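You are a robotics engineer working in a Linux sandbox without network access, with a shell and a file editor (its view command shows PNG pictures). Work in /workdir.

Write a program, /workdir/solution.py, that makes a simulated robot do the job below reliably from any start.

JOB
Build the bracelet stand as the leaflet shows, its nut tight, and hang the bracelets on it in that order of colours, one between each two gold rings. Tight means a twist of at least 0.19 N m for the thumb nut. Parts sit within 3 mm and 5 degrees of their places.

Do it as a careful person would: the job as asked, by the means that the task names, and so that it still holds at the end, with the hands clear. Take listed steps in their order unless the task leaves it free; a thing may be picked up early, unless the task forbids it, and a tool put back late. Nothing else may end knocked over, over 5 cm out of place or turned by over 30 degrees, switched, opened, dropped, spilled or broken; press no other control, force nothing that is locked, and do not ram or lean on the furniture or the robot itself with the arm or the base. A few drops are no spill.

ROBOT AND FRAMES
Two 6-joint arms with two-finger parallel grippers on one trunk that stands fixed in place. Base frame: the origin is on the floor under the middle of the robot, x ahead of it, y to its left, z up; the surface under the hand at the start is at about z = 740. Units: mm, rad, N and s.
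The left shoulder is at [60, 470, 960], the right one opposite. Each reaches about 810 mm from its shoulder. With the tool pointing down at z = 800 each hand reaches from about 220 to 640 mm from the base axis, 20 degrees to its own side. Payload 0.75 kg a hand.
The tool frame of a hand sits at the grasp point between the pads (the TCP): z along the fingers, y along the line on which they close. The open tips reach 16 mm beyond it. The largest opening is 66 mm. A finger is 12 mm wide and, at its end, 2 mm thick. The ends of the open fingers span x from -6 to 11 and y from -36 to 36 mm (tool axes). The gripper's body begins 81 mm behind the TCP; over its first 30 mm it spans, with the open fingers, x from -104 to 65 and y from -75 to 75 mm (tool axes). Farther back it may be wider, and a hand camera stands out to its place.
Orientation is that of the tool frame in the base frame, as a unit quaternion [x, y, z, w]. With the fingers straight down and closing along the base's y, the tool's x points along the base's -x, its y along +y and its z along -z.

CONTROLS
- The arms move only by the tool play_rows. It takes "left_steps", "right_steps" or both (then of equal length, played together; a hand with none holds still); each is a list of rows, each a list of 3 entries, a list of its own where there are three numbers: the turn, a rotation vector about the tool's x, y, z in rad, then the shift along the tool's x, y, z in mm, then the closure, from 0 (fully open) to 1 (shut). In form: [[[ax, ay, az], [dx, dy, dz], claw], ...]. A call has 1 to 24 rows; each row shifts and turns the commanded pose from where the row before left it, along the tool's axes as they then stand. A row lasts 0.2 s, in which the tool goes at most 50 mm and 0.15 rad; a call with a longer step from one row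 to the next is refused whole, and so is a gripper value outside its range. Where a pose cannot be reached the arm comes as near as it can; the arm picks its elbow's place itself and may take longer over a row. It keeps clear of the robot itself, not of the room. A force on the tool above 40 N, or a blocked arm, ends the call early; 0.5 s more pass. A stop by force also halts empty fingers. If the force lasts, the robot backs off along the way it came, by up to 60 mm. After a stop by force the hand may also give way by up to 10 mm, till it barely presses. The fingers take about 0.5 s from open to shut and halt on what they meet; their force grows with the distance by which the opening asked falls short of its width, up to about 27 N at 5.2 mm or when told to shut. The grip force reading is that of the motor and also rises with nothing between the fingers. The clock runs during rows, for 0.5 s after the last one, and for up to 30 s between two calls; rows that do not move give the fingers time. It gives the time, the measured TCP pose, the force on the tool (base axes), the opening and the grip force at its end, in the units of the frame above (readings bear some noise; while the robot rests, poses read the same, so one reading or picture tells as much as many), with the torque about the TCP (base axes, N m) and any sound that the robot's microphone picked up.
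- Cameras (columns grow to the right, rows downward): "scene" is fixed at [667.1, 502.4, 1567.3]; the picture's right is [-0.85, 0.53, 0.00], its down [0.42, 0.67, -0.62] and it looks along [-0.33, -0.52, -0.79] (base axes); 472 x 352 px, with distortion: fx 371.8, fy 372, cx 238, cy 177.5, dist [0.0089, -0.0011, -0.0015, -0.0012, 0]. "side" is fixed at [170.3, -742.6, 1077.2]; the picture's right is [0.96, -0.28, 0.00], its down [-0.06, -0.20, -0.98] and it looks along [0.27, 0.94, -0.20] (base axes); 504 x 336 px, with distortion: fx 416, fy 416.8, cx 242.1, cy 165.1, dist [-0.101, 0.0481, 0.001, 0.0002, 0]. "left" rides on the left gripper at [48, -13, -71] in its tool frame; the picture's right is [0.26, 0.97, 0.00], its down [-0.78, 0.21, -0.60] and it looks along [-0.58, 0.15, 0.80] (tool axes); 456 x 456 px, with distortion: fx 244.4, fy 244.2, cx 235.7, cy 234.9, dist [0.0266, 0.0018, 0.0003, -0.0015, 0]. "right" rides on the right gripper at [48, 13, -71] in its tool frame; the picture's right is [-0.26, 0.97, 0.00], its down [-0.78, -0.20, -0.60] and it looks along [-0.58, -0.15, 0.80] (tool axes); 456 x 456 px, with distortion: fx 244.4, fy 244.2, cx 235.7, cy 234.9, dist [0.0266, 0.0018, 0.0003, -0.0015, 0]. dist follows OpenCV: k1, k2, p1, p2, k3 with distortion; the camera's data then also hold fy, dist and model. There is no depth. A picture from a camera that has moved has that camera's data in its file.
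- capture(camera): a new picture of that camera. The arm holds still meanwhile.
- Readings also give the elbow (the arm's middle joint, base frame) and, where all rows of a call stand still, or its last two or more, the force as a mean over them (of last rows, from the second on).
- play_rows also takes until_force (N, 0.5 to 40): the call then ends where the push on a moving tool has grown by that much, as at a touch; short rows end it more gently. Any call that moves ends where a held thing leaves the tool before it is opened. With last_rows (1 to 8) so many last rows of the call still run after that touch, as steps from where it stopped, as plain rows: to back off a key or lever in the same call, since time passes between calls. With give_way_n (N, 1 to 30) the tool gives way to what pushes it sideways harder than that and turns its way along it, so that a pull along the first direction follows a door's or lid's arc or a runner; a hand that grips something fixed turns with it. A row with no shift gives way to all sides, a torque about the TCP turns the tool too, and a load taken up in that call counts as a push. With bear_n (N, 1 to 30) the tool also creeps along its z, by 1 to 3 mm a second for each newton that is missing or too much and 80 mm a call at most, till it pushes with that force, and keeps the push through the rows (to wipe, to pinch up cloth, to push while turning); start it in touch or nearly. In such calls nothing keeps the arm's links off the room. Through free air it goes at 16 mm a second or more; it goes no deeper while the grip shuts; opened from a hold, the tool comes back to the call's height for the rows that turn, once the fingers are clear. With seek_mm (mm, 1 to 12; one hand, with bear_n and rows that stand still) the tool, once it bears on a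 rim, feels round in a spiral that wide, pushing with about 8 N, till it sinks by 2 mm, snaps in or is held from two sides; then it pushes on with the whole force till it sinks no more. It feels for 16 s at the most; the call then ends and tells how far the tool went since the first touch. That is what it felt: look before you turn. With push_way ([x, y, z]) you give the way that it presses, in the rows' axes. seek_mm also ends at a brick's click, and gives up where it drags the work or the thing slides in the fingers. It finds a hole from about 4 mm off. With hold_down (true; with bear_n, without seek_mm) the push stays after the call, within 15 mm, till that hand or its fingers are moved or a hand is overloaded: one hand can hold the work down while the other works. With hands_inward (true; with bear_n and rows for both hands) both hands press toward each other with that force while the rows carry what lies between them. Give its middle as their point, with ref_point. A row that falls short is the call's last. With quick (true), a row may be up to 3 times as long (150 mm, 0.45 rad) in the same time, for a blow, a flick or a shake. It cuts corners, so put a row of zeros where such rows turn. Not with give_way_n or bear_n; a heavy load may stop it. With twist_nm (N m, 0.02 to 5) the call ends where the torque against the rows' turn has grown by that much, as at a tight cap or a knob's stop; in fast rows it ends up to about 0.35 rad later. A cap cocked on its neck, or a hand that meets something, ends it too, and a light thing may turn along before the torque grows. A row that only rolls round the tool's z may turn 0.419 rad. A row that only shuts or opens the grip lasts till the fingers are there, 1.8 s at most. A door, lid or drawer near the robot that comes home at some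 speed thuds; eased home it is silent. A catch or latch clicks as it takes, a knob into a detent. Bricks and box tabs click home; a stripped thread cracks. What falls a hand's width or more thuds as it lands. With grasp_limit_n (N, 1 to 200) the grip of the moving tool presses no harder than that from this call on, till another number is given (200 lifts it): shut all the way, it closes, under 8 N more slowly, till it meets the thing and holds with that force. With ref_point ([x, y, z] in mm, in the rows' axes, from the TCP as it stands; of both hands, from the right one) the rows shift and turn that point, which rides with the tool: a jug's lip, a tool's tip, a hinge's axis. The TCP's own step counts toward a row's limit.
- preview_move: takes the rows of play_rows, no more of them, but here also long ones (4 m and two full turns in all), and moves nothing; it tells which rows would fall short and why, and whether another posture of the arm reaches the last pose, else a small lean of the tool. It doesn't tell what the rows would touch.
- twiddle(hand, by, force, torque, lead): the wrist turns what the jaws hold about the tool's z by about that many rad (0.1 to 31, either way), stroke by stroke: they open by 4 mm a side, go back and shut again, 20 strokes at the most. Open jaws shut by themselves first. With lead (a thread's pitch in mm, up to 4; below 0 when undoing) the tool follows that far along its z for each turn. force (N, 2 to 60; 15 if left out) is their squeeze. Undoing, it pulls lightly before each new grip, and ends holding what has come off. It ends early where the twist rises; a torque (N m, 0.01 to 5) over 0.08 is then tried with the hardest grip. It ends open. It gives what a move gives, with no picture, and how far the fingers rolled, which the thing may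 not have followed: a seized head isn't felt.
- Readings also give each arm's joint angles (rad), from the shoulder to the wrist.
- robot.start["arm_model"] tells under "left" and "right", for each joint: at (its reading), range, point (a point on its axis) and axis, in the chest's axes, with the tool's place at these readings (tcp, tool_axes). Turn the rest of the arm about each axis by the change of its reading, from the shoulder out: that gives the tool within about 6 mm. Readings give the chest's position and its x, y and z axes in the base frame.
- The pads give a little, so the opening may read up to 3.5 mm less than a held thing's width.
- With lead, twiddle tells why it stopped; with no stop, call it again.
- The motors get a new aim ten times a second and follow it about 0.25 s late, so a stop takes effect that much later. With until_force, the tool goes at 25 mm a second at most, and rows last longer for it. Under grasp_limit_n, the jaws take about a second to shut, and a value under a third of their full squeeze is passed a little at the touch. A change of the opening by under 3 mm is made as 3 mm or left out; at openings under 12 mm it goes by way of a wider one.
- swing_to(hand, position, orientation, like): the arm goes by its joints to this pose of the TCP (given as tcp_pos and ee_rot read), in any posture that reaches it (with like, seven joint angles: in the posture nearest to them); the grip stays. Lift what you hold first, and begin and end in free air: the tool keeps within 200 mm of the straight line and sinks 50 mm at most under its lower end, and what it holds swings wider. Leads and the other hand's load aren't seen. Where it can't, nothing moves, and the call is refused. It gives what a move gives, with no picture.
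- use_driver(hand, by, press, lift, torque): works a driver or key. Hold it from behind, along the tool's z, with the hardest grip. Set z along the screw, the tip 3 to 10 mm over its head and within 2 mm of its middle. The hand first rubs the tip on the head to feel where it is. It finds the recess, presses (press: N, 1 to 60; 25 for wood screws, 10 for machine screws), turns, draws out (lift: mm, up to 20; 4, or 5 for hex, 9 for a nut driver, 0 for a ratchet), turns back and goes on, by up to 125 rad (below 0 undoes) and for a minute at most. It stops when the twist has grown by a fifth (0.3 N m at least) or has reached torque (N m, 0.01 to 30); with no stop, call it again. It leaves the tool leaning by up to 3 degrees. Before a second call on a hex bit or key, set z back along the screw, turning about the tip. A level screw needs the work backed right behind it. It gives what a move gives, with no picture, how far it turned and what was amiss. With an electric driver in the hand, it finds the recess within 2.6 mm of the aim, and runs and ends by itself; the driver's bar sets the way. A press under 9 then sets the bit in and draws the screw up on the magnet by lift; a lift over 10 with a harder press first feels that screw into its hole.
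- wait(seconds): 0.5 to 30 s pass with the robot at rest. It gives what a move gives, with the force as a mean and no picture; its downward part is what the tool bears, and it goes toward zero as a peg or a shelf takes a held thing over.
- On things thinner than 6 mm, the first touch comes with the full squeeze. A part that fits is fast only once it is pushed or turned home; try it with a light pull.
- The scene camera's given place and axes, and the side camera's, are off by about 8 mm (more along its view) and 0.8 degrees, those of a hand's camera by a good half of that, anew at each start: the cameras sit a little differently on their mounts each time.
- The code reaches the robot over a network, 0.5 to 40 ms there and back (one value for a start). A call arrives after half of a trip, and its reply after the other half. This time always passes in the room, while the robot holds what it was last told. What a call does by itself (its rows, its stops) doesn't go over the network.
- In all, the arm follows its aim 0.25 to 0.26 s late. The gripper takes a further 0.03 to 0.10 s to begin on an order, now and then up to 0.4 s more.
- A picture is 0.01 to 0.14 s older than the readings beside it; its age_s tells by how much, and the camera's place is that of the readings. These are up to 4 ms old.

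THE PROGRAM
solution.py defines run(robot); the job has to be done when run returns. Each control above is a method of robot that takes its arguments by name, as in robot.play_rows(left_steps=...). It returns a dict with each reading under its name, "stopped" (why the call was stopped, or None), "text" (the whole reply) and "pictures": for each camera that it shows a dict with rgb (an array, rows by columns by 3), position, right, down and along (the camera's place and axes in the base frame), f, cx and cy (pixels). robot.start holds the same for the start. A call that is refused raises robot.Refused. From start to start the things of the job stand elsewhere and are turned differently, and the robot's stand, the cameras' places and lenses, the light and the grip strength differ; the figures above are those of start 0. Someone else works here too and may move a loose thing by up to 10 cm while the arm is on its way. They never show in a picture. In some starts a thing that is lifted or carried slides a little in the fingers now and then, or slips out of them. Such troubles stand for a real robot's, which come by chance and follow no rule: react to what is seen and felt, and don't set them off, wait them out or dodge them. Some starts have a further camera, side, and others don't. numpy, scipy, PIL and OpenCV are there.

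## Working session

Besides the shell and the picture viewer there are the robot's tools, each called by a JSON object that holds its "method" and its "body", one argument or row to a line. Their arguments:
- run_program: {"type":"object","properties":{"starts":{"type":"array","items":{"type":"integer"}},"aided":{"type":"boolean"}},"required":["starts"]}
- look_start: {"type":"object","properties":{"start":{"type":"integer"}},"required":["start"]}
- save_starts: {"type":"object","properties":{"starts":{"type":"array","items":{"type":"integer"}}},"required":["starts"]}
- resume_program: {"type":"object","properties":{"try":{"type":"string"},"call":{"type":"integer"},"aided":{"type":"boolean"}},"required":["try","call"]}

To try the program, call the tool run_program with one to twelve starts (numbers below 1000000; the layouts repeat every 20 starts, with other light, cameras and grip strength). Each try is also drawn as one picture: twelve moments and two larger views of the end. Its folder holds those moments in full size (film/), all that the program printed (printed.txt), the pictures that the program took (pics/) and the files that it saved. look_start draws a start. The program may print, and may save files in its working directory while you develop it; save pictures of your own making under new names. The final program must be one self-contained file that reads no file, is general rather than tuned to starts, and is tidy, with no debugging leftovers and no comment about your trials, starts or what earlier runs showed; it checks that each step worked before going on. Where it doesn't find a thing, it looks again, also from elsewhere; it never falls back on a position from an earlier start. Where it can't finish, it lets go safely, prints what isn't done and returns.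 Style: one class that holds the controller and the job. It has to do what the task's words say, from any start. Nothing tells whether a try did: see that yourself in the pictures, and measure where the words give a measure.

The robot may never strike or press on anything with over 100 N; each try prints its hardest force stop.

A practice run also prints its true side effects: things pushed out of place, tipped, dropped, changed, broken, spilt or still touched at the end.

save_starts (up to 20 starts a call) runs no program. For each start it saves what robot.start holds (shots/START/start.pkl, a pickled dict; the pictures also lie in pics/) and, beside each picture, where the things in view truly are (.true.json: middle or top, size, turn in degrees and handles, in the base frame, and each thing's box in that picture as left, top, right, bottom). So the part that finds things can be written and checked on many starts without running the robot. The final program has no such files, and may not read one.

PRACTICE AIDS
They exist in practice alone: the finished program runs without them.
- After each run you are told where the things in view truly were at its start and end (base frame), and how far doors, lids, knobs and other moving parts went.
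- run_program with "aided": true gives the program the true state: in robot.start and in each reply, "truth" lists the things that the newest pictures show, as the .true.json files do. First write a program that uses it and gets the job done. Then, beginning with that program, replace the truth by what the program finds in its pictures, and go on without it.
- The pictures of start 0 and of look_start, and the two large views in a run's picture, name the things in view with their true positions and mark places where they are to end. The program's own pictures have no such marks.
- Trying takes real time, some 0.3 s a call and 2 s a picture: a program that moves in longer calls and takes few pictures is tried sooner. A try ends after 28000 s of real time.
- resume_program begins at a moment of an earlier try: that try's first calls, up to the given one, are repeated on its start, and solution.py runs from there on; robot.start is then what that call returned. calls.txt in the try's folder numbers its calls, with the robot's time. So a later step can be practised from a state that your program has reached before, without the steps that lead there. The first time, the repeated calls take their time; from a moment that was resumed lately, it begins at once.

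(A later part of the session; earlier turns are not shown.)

View /workdir/v/a.png

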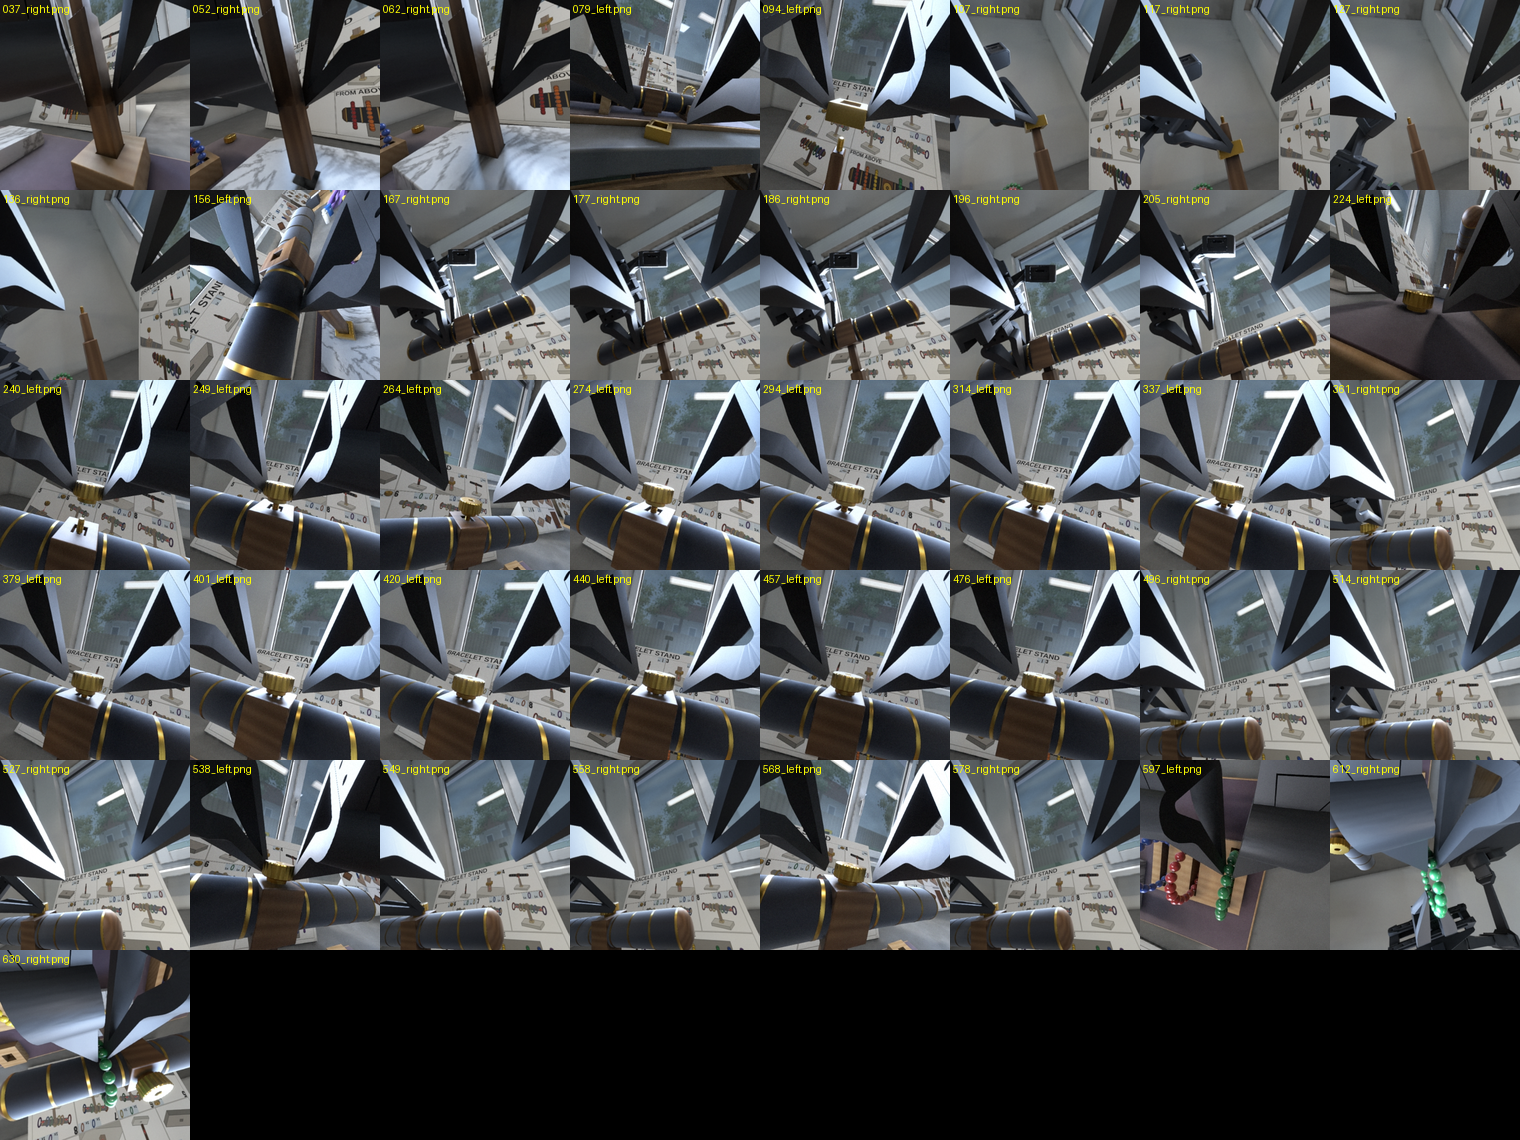

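```bash
cd /workdir && wc -l src/* && python dev/final.py && cat src/a_geometry.py
```

```text
   520 src/a_geometry.py
   295 src/b_pictures.py
   565 src/c_core.py
   256 src/d_find.py
   231 src/e_hands.py
   368 src/f_job.py
  2235 total
unused {'_', '__init__', 'run'}
undefined {'StandBuilder', 'refusal', 'trouble'}
no such attribute set()
2211 lines
"""Builds the bracelet stand and hangs the bracelets on it.

The arms are soft and their readings are off, so all fine work goes by sight: models of the parts
are fitted to the edges in the hand cameras' pictures, and a Kalman filter turns these fits into the
poses of the parts and of the hands. While one hand joins two parts, the other watches from aside.

Units are mm, rad, N and s. Yaws, pitches, headings and dips are in degrees.
"""
from contextlib import suppress
from functools import partial
from itertools import product
from operator import itemgetter
from types import SimpleNamespace

import cv2
import numpy as np
from numpy.linalg import norm
from scipy.ndimage import gaussian_filter1d
from scipy.optimize import linear_sum_assignment
from scipy.sparse.csgraph import dijkstra
from scipy.spatial import ConvexHull, KDTree
from scipy.spatial.transform import Rotation

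# ---------------------------------------------------------------- poses (4 x 4 matrices)

UP = np.array([0., 0., 1.])
DEG = np.pi / 180


def pose(place=(0, 0, 0), axes=np.eye(3)):
    matrix = np.eye(4)
    matrix[:3, :3], matrix[:3, 3] = axes, place
    return matrix


def cross_matrix(v):
    return np.array([[0, -v[2], v[1]], [v[2], 0, -v[0]], [-v[1], v[0], 0]])


def turn(*vector):
    """The rotation matrix of a rotation vector."""
    angle = norm(vector) + 1e-12
    k = cross_matrix(vector) / angle
    return np.eye(3) + np.sin(angle) * k + (1 - np.cos(angle)) * k @ k


def inverse(a):
    return pose(-a[:3, :3].T @ a[:3, 3], a[:3, :3].T)


def motion(vector):
    """The pose of a six-vector: a shift and a rotation vector."""
    return pose(vector[:3], turn(*vector[3:]))


def between(a, b):
    """The six-vector that leads from pose a to pose b, in the axes of a."""
    step = inverse(a) @ b
    return np.r_[step[:3, 3], Rotation.from_matrix(step[:3, :3]).as_rotvec()]


def apply(a, points):
    return np.asarray(points, float) @ a[:3, :3].T + a[:3, 3]


def adjoint(a):
    """Takes six-vectors from the axes of a pose to those in which it is given."""
    axes = a[:3, :3]
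    return np.block([[axes, cross_matrix(a[:3, 3]) @ axes], [np.zeros((3, 3)), axes]])


def raised(a, height):
    return pose(UP * height) @ a


def behind(tool, distance):
    """A tool pose drawn back along its fingers."""
    return tool @ pose(-UP * distance)


def spun(degrees):
    return pose(axes=turn(0, 0, degrees * DEG))


def yaw_of(a, axis=0):
    """The heading of an axis of a pose, in degrees."""
    return np.arctan2(a[1, axis], a[0, axis]) / DEG


def unit(v):
    return v / (norm(v, axis=-1, keepdims=True) + 1e-12)


def tool_axes(yaw, pitch, roll=0):
    """Fingers leaning from straight down by pitch, toward yaw, then rolled. In degrees."""
    return (turn(0, 0, yaw * DEG) @ turn(0, -pitch * DEG, 0) @ np.diag([-1., 1., -1.])
            @ turn(0, 0, roll * DEG))


def spread(shift, angle):
    """The covariance of a pose, from standard deviations in mm and degrees."""
    return np.diag(np.r_[np.ones(3) * shift, np.ones(3) * angle * DEG] ** 2)


# ---------------------------------------------------------------- the arms

HANDS = ('left', 'right')
SIDE = {'left': 1, 'right': -1}
OTHER = {'left': 'right', 'right': 'left'}
SHOULDER = {hand: np.array([60., 470. * SIDE[hand], 960.]) for hand in HANDS}
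JOINT_SIGNS = {'left': np.array([-1, 1, 1, -1, 1, -1]), 'right': np.ones(6)}
JOINT_LOW = np.array([-3.0, -1.78, 0.06, -3.0, 0.12, -3.0])
JOINT_HIGH = np.array([3.0, 1.21, 3.05, 3.0, 2.17, 3.0])
UPPER_ARM = np.array([60., 0., 300.])
FOREARM = 300.
WRIST_TO_TCP = 199.8
WIDEST = 66.
PINCH = np.array([4., 0., 15.])  # where the fingertips meet, in the tool's axes


def chain(hand, q):
    """The tool's pose at the joint angles q, each joint's axis, and a point on each axis."""
    waist = turn(0, 0, q[0])
    upper, lower = waist @ turn(0, q[1], 0), waist @ turn(0, q[1] + q[2], 0)
    rolled = lower @ turn(0, 0, q[3])
    tool = rolled @ turn(0, q[4], 0) @ turn(0, 0, q[5])
    elbow = SHOULDER[hand] + upper @ UPPER_ARM
    wrist = elbow + lower[:, 2] * FOREARM
    axes = np.array([UP, waist[:, 1], waist[:, 1], lower[:, 2], rolled[:, 1], tool[:, 2]])
    points = np.array([SHOULDER[hand], SHOULDER[hand], elbow, wrist, wrist, wrist])
    return pose(wrist + tool[:, 2] * WRIST_TO_TCP, tool), axes, points


def stretch(hand, tool):
    """How far the wrist is from the shoulder."""
    return norm(apply(tool, [0, 0, -WRIST_TO_TCP]) - SHOULDER[hand])


def joint_angles(hand, tool):
    """The joint angles for a tool pose, or None. The wrist always bends the same way, because the
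    arm cannot be led through the posture in which it is straight."""
    wrist = apply(tool, [0, 0, -WRIST_TO_TCP]) - SHOULDER[hand]
    span, upper = norm(wrist), norm(UPPER_ARM)
    if not 150 < span < 603:
        return None
    waist, lean = np.arctan2(wrist[1], wrist[0]), np.arccos(wrist[2] / span)
    shoulder = (lean - np.arccos((upper ** 2 + span ** 2 - FOREARM ** 2) / (2 * upper * span))
                - np.arctan2(UPPER_ARM[0], UPPER_ARM[2]))
    forearm = lean + np.arccos((FOREARM ** 2 + span ** 2 - upper ** 2) / (2 * FOREARM * span))
    rest = (turn(0, 0, waist) @ turn(0, forearm, 0)).T @ tool[:3, :3]
    q = np.array([waist, shoulder, forearm - shoulder, np.arctan2(rest[1, 2], rest[0, 2]),
                  np.arccos(np.clip(rest[2, 2], -1, 1)), np.arctan2(rest[2, 1], -rest[2, 0])])
    return q if np.all((JOINT_LOW < q) & (q < JOINT_HIGH)) else None


def spare_angle(q):
    """How far the joints keep from their limits."""
    return np.minimum(q - JOINT_LOW, JOINT_HIGH - q).min()


def reaching(hand, tool):
    """Joint angles that bring the fingertips to their place in a tool pose. Where the arm is a
    little too short for it, the tool leans."""
    for _ in range(3):
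        wrist = -PINCH - WRIST_TO_TCP * UP
        lever = np.cross(wrist, unit(apply(inverse(tool), SHOULDER[hand]) - PINCH - wrist))
        angle = np.clip((stretch(hand, tool) - 602) / (norm(lever) + 1), 0, 3 * DEG)
        tool = tool @ pose(PINCH, turn(*unit(lever) * angle)) @ pose(-PINCH)
    q = joint_angles(hand, tool)
    if q is None:
        raise RuntimeError('a place is out of reach')
    return q


def weight_torques(hand, q):
    """About what the arm's own weight asks of each joint (N m)."""
    tool, axes, points = chain(hand, q)
    shoulder, elbow, wrist = points[1:4]
    links = ((0.8, 0.3 * shoulder + 0.7 * elbow, 2), (0.75, 0.45 * elbow + 0.55 * wrist, 3),
             (0.95, apply(tool, [-12, 0, -125]), 6))
    torques = np.zeros(6)
    for mass, centre, joints in links:
        lever = centre - points[:joints]
        torques[:joints] += 9.81e-3 * mass * (lever[:, 0] * axes[:joints, 1]
                                              - lever[:, 1] * axes[:joints, 0])
    return torques


# ---------------------------------------------------------------- shapes

PLANES = 14
BEAD_RADIUS, RING_RADIUS, BEADS = 4.8, 32.7, 20


def corners(x, y, z):
    """The corners of a box. Each extent is a pair of limits or a half width."""
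    return np.array(list(product(*[e if np.ndim(e) else (-e, e) for e in (x, y, z)])), float)


def box_edges(x, y, z, bottom=True):
    c = corners(x, y, z)
    return [(c[i], c[i | bit]) for i in range(8) for bit in (1, 2, 4)
            if not i & bit and (bottom or (i | bit) & 1)]


def outline(points):
    return list(zip(points, np.roll(points, -1, axis=0)))


def rectangle(x, y, z):
    return outline(corners(x, y, (z, z))[[0, 2, 6, 4]])


def circle(radius, axis, at, count=24):
    """Points round the y (1) or z (2) axis, at a place along it."""
    angles = np.arange(count) * 2 * np.pi / count
    return np.insert(radius * np.c_[np.cos(angles), np.sin(angles)], axis, at, axis=1)


def drum(radius, axis, start, end):
    """The corners of a prism that stands for a cylinder."""
    return np.vstack([circle(radius, axis, start, 12), circle(radius, axis, end, 12)])


def around(centre, half):
    return centre - half, centre + half


def skin(points, spacing):
    """Points on the surface of the convex hull of points."""
    found = [points]
    for triangle in points[ConvexHull(points).simplices]:
        n = int(norm(triangle - np.roll(triangle, 1, axis=0), axis=1).max() / spacing) + 1
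        found.append(np.array([(i, j, n - i - j) for i in range(n + 1)
                               for j in range(n + 1 - i)]) @ triangle / n)
    found = np.vstack(found)
    return found[np.unique(np.round(found / spacing), axis=0, return_index=True)[1].tolist()
                 + list(range(len(points)))]


def shape(solids=(), edges=(), rods=(), beads=(), spacing=6):
    """A rigid thing: convex solids and beads that hide and collide, and what a camera sees of it.

    Edges are pairs of points; rods (two points and a radius) and beads show their outlines."""
    beads = np.reshape(beads, (-1, 3))
    planes = np.tile([0, 0, 0, -1e6], (len(solids) + len(beads), PLANES, 1))
    centres = [(points.min(0) + points.max(0)) / 2 for points in solids]
    for k, points in enumerate(solids):
        faces = np.unique(ConvexHull(points).equations.round(4), axis=0)
        planes[k, :len(faces)] = faces
    radii = [norm(points - centre, axis=1).max() for points, centre in zip(solids, centres)]
    points = [skin(points, spacing) for points in solids]
    points += [beads + BEAD_RADIUS * way for way in np.r_[np.eye(3), -np.eye(3)]]
    points = np.vstack(points)
    return SimpleNamespace(planes=planes, centres=np.array(centres + list(beads)),
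                           radii=np.array(radii + [BEAD_RADIUS] * len(beads)),
                           size=norm(np.ptp(points, axis=0)),
                           middle=(points.min(0) + points.max(0)) / 2,
                           points=points, edges=np.reshape(edges, (-1, 2, 3)),
                           rods=[(np.array(a), np.array(b), r) for a, b, r in rods], beads=beads)


def lookalikes(thing):
    """The turns about a shape's middle that leave its bounding box as it is."""
    extent = np.ptp(thing.points, axis=0)
    return [pose(thing.middle, axes) @ pose(-thing.middle)
            for axes in Rotation.create_group('O').as_matrix()
            if np.allclose(abs(axes) @ extent, extent, atol=1)]


# ---------------------------------------------------------------- the kit

# The board's origin is on its mat, the foot's at the mouth of its hole, the post's at its lower
# end, and that of every other part in its middle. Foot, post and bar come in the board's holders,
# and the bracelets in the slots of its racks, where each stands on two of its beads.
TABLE = -12.
FOOT_HEIGHT, HOLE_DEPTH = 26., 20.
SHAFT_TOP, TENON_TOP, STUD_TOP = 135., 173., 185.
GOLD_RINGS = (23., 55., 87., 119.)
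NUT_SEAT, HANGING = 28., -8.
RACK_X, RACK_TOP, RING_HEIGHT = -8., 28., 40.
SLOTS = [pose((RACK_X, y, RING_HEIGHT), turn(0, np.pi / BEADS, 0))
         for y in (145, 195, 245, -145, -195, -245)]
ON_BOARD = {'foot': (60, 0, FOOT_HEIGHT), 'post': (103, -210, 2), 'bar': (-105, 0, 28)}


def board_edge(x, y):
    """How far a place lies beyond the board's edge."""
    return np.maximum(abs(x) - 140, abs(y) - 290)


def resting_poses(x, y, half, yaws):
    """How a small square part may lie near a place, each way with its covariance: flat on the
    board, flat on the table, or leaning from the board's edge down to the table."""
    flat, leaning = spread((3, 5, 0.3), (0.3, 0.3, 7)), spread((1.5, 5, 0.7), (3, 3, 7))
    beyond = board_edge(x, y)
    outward = np.array([np.sign(x), 0, 0] if beyond == abs(x) - 140 else [0, np.sign(y), 0])
    edge = pose((x, y, 0) - beyond * outward, np.c_[outward, np.cross(UP, outward), UP])
    for yaw in yaws:
        reach = half * (abs(np.cos(yaw * DEG)) + abs(np.sin(yaw * DEG)))
        ways = [(-out, 8, 0) for out in range(3, 300, 9)]
        ways += [(reach + out, 8 + TABLE, 0) for out in range(3, 300, 9)]
        ways += [(-TABLE / np.tan(tilt) - reach * np.cos(tilt) + 8 * np.sin(tilt),
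                  TABLE + reach * np.sin(tilt) + 8 * np.cos(tilt), tilt)
                 for tilt in np.array([19, 25, 32, 40]) * DEG]
        for out, z, tilt in ways:
            if abs(out - beyond) < 12:
                axes, doubt = adjoint(spun(-yaw)), leaning if tilt else flat
                yield edge @ pose((out, 0, z), turn(0, tilt, 0)) @ spun(yaw), axes @ doubt @ axes.T


def board_shape():
    blocks = [(around(RACK_X, 47), around(195 * s, 70), (0, RACK_TOP)) for s in (1, -1)]
    blocks += [(around(103, 25), around(-210, 25), (0, 22))]
    blocks += [(around(-105 + 24.5 * a, 3.5), around(71 * b, 6), (0, 30))
               for a, b in product((1, -1), repeat=2)]
    edges = rectangle(138, 287.5, 0)
    edges += [edge for block in blocks for edge in box_edges(*block, bottom=False)]
    edges += [edge for slot in SLOTS
              for edge in rectangle(around(RACK_X, 39.3), around(slot[1, 3], 5.9), RACK_TOP)]
    blocks += [(around(-105, 20), around(y, 8), (0, 7)) for y in (-71, 0, 71)]
    return shape([corners(*block) for block in blocks + [(140, 290, (TABLE, 0))]], edges,
                 spacing=40)


def bar_shape():
    bands = [s * y + side for s, y, side in product((1, -1), GOLD_RINGS[1:], (1.4, -1.4))]
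    edges = box_edges(20, 17, 20) + rectangle(6.65, 6.65, 20) + rectangle(6.65, 6.65, -20)
    edges += [edge for y in bands for edge in outline(circle(20.4, 1, y, 20))]
    return shape([corners(20, 17, 20), drum(20, 1, 17, 128), drum(20, 1, -128, -17)], edges,
                 [((0, 26 * s, 0), (0, 116 * s, 0), 20) for s in (1, -1)], spacing=8)


def sleeve_shape():
    walls = [(16, (9.6, 16), 8), (16, (-16, -9.6), 8), ((9.6, 16), 16, 8), ((-16, -9.6), 16, 8)]
    return shape([corners(*wall) for wall in walls],
                 box_edges(16, 16, 8) + rectangle(9.6, 9.6, 8) + rectangle(9.6, 9.6, -8))


def post_shape():
    shaft, tenon = (9, 9, (0, SHAFT_TOP)), (6, 6, (SHAFT_TOP, TENON_TOP))
    edges = box_edges(*shaft) + box_edges(*tenon, bottom=False)
    edges += outline(circle(2.8, 2, STUD_TOP, 6))
    return shape([corners(*shaft), corners(*tenon), drum(3, 2, TENON_TOP, STUD_TOP)], edges,
                 [((0, 0, TENON_TOP), (0, 0, STUD_TOP), 3)])


def nut_shape():
    rims = ((13.2, 8, 16), (13.2, -3, 16), (8.5, -8, 12), (3, 8, 8), (3, -8, 8))
    return shape([drum(13.2, 2, -3, 8), drum(8.5, 2, -8, -3)],
                 [edge for r, z, count in rims for edge in outline(circle(r, 2, z, count))],
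                 [((0, 0, -3), (0, 0, 8), 13.3), ((0, 0, -8), (0, 0, -3), 8.5)])


SHAPES = {
    'board': board_shape(),
    'foot': shape([corners(50, 80, (-FOOT_HEIGHT, 0))],
                  box_edges(50, 80, (-FOOT_HEIGHT, -0.3), bottom=False) + rectangle(9.65, 9.65, 0),
                  spacing=40),
    'post': post_shape(),
    'sleeve': sleeve_shape(),
    'bar': bar_shape(),
    'nut': nut_shape(),
}

GOLDEN = ('sleeve', 'nut')

# The leaflet's order, as each bracelet's place along the bar (to the left of the post).
BAYS = {'green': -39., 'yellow': 39., 'blue': -71., 'orange': 71., 'purple': -103., 'red': 103.}
HUES = {'green': 135, 'yellow': 50, 'blue': 225, 'orange': 25, 'purple': 270, 'red': 0}
SHAPES.update(dict.fromkeys(BAYS, shape(beads=circle(RING_RADIUS, 1, 0, BEADS))))


# ---------------------------------------------------------------- holds and courses

def pinching(place, *angles):
    """The tool pose whose fingertips meet at a place; the angles are those of tool_axes."""
    axes = tool_axes(*angles)
    return pose(place - axes @ PINCH, axes)


def hold(width, opening, cost, depth, *pinch):
    """A way to hold a part: the tool's pose in its axes, with the tips a depth beyond the pinch."""
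    return SimpleNamespace(tool=pinching(*pinch) @ pose((0, 0, depth)),
                           width=width, opening=opening, cost=cost)


def spins(count):
    return [spun(360 * k / count) for k in range(count)]


def either_way_up(turns):
    return turns + [turned @ pose(axes=turn(0, np.pi, 0)) for turned in turns]


# The turns that leave each part as it is.
SYMMETRIES = {'post': spins(4), 'sleeve': either_way_up(spins(4)), 'bar': either_way_up(spins(2)),
              'nut': spins(24)}
SYMMETRIES.update(dict.fromkeys(BAYS, [pose(axes=turn(0, 2 * np.pi * k / BEADS, 0)) @ spin
                                       for k in range(BEADS) for spin in spins(2)]))

# The holds that cost most are for parts that have fallen over.
HOLDS = {
    'post': [hold(25, 45, abs(pitch - 62) / 5, 3, (0, 0, 62), 45, pitch) for pitch in (62, 52, 72)]
    + [hold(18, opening, 3 + (z - 62) / 10 + abs(pitch - 68) / 6 + (40 - opening) / 4, 3,
            (0, 0, z), 0, pitch)
       for z in (62, 85, 115) for pitch in (62, 75, 90, 115, 45) for opening in (40, 27)],
    'sleeve': [hold(32, opening, abs(pitch - 52) / 8 + (52 - opening) / 4, 1, (0, 0, z), 0, pitch)
               for pitch in (52, 60, 44, 72, 84, 25, 0)
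               for opening, z in ((52, 1), (42, 1), (40, 4))]
    + [hold(45, opening, 4 + abs(pitch - 52) / 8 + (62 - opening) / 4, 4, (0, 0, z), 45, pitch)
       for pitch in (52, 60, 72, 84, 38) for opening, z in ((62, 2), (54, 4))]
    + [hold(6.4, 17, 2, 0, (0, 12.8 * side, 3), 0, pitch) for pitch in (0, 15) for side in (1, -1)],
    'bar': [hold(40, 62 - (pitch - 32) / 2, (pitch - 32) / 4, 6, (0, 39 * side, 0), 0, pitch, roll)
            for pitch in (32, 40, 46) for side in (1, -1) for roll in (90, -90)],
    'nut': [hold(26, opening, abs(pitch - 48) / 8 + (44 - opening) / 4, 3, (0, 0, z), 0, pitch)
            for opening, z in ((44, 3), (36, 3), (33, 5.5))
            for pitch in (48, 56, 38, 70, 84, 29, 20, 0)]
    + [hold(26, 36, 8, 1, (0, 0, 2), 0, pitch) for pitch in (130, 150, 180)],
}
HOLDS.update(dict.fromkeys(BAYS, [hold(9.6, 30, 0, 4, (-RING_RADIUS, 0, 0), 0, 90)] + [
    hold(9.6, 24, 12, depth, (-RING_RADIUS, 0, 0), yaw, pitch)
    for yaw in (60, 90, 115) for pitch, depth in ((90, 2), (60, 0.5), (120, 0.5))]))


def heights(*levels):
    return [pose((0, 0, z)) for z in levels]


# What each part goes onto, and the poses in that thing's axes through which it gets there.
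ONTO = {'post': 'foot', 'sleeve': 'post', 'bar': 'post', 'nut': 'bar', **dict.fromkeys(BAYS, 'bar')}
COURSES = {'post': heights(25, 0, -HOLE_DEPTH),
           'sleeve': heights(STUD_TOP + 30, STUD_TOP + 10, STUD_TOP - 15, SHAFT_TOP + 8,
                             110, 70, 40, HOLE_DEPTH + 8),
           'bar': heights(STUD_TOP + 45, STUD_TOP + 25, TENON_TOP + 20, 175, 162, SHAFT_TOP + 20),
           'nut': heights(65, 50, 38) + [pose((0, 0, 33)) @ spun(-yaw) for yaw in (0, 35, 70)]}
COURSES.update({name: [pose((0, y * np.sign(bay), 0)) for y in (170, 145, 116, abs(bay))]
                + [pose((0, bay, HANGING))] for name, bay in BAYS.items()})

# For the parts that are pushed on: the pose of the course at which the two meet, what the free hand
# has to see of that, and its line of sight (its widest heading, its dip and its length).
MOUTHS = {'post': (1, corners(10, 10, (0.5, 40)), 60, 30, 140),
          'sleeve': (3, corners(16, 16, (115, 165)), 80, 10, 140),
          'bar': (2, corners(20, 17, (150, 215)), 20, 0, 150),
          'nut': (2, corners(13, 13, (22, 55)), 70, 5, 120)}


# ---------------------------------------------------------------- keeping clear

def finger_shape(sign):
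    """A finger with its pad at y = 0. It lies on the side of y that the sign tells. The last four
    points belong to the window in its inner face."""
    points = np.array([(9, -0.1, 16), (9, 1.6, 16), (-1, -0.1, 16), (-1, 1.6, 16),
                       (19.1, 5.2, -35), (19.1, 24, -35), (-19.2, 4.9, -35), (-19.2, 24, -35),
                       (22, 7.5, -62), (22, 30, -52), (-27, 6.5, -55), (-27, 30, -55),
                       (2.3, 1.9, -4), (-8.9, 4.9, -35), (3, 1.9, -4), (9.3, 4.9, -35)])
    points[:, 1] *= sign
    knuckle = drum(9.5, 1, 5 * sign, 28 * sign) + (21, 0, -51.5)
    carriage = corners(21, sorted((6 * sign, 29 * sign)), (-81, -55))
    edges = points[[[0, 2], [1, 5], [2, 6], [12, 13], [14, 15]]]
    return shape([points[:8], points[4:12], knuckle, carriage], edges, spacing=4)


def palm_shape(side):
    blocks = [(22, 75, (-111, -81)), ((-66, -20), 18, (-130, -81)), ((-112, -62), 23, (-135, -95)),
              (32, 32, (-225, -111)), ((20, 66), sorted((-2 * side, -27 * side)), (-92, -66))]
    return shape([corners(*block) for block in blocks], spacing=10)


FINGERS = {sign: finger_shape(sign) for sign in (1, -1)}
PALMS = {hand: palm_shape(SIDE[hand]) for hand in HANDS}
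LINK = shape([drum(30, 2, 0, FOREARM)], spacing=25)

# What else there is to keep clear of. In the board's axes: the table, the wall, the row of leaflets
# and the neighbouring job. In the base frame: the robot's own beam and mast.
SURROUNDINGS = shape([corners((-195, 600), (-1500, 620), (TABLE - 60, TABLE)),
                      corners(900, (620, 700), (-300, 900)),
                      np.vstack([corners((195, 400), (-1500, 310), (TABLE, TABLE)),
                                 corners((250, 400), (-1500, 310), (260, 260))]),
                      corners((-195, 600), (-1500, -520), (TABLE, 120))], spacing=900)
TRUNK = shape([corners((-300, 170), 640, (700, 836)), corners((-200, 40), 60, (836, 1700))],
              spacing=900)


def gather(placed):
    """Joins the solids of several (shape, pose, margin) in the base frame."""
    planes = np.concatenate([thing.planes @ inverse(at) - (0, 0, 0, margin)
                             for thing, at, margin in placed])
    centres = np.concatenate([apply(at, thing.centres) for thing, at, _ in placed])
    radii = np.concatenate([thing.radii + margin for thing, _, margin in placed])
    return planes, centres, radii


def hidden(eye, points, solids):
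    """Which points cannot be seen from the eye."""
    planes, centres, radii = solids
    rays, to_centres = points - eye, centres - eye
    lengths = norm(rays, axis=1)
    along = np.clip(unit(rays) @ to_centres.T, 0, lengths[:, None] - 0.3)
    miss = (to_centres ** 2).sum(1) - 2 * along * (unit(rays) @ to_centres.T) + along ** 2
    ray, solid = np.nonzero(miss < radii ** 2)
    rate = np.einsum('nkc,nc->nk', planes[solid, :, :3], rays[ray]) + 1e-12
    crossing = -(planes[solid] @ np.r_[eye, 1]) / rate
    enters = np.where(rate < 0, crossing, 0).max(1, initial=0)
    leaves = np.where(rate > 0, crossing, 1).min(1, initial=1)
    return np.isin(np.arange(len(points)), ray[enters < leaves])


def gap(points, solids, limit=40.):
    """The least distance from the points to the solids, up to the limit."""
    planes, centres, radii = solids
    near = norm(np.clip(centres, points.min(0), points.max(0)) - centres, axis=1) < radii + limit
    planes, centres, radii = planes[near], centres[near], radii[near]
    squares = (points ** 2).sum(1)[:, None] - 2 * points @ centres.T + (centres ** 2).sum(1)
    point, solid = np.nonzero(squares < (radii + limit) ** 2)
    flat = np.einsum('nkc,nc->nk', planes[solid, :, :3], points[point]) + planes[solid, :, 3]
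    ball = np.sqrt(abs(squares[point, solid])) - radii[solid]
    return np.maximum(flat.max(1), ball).min(initial=limit)
```

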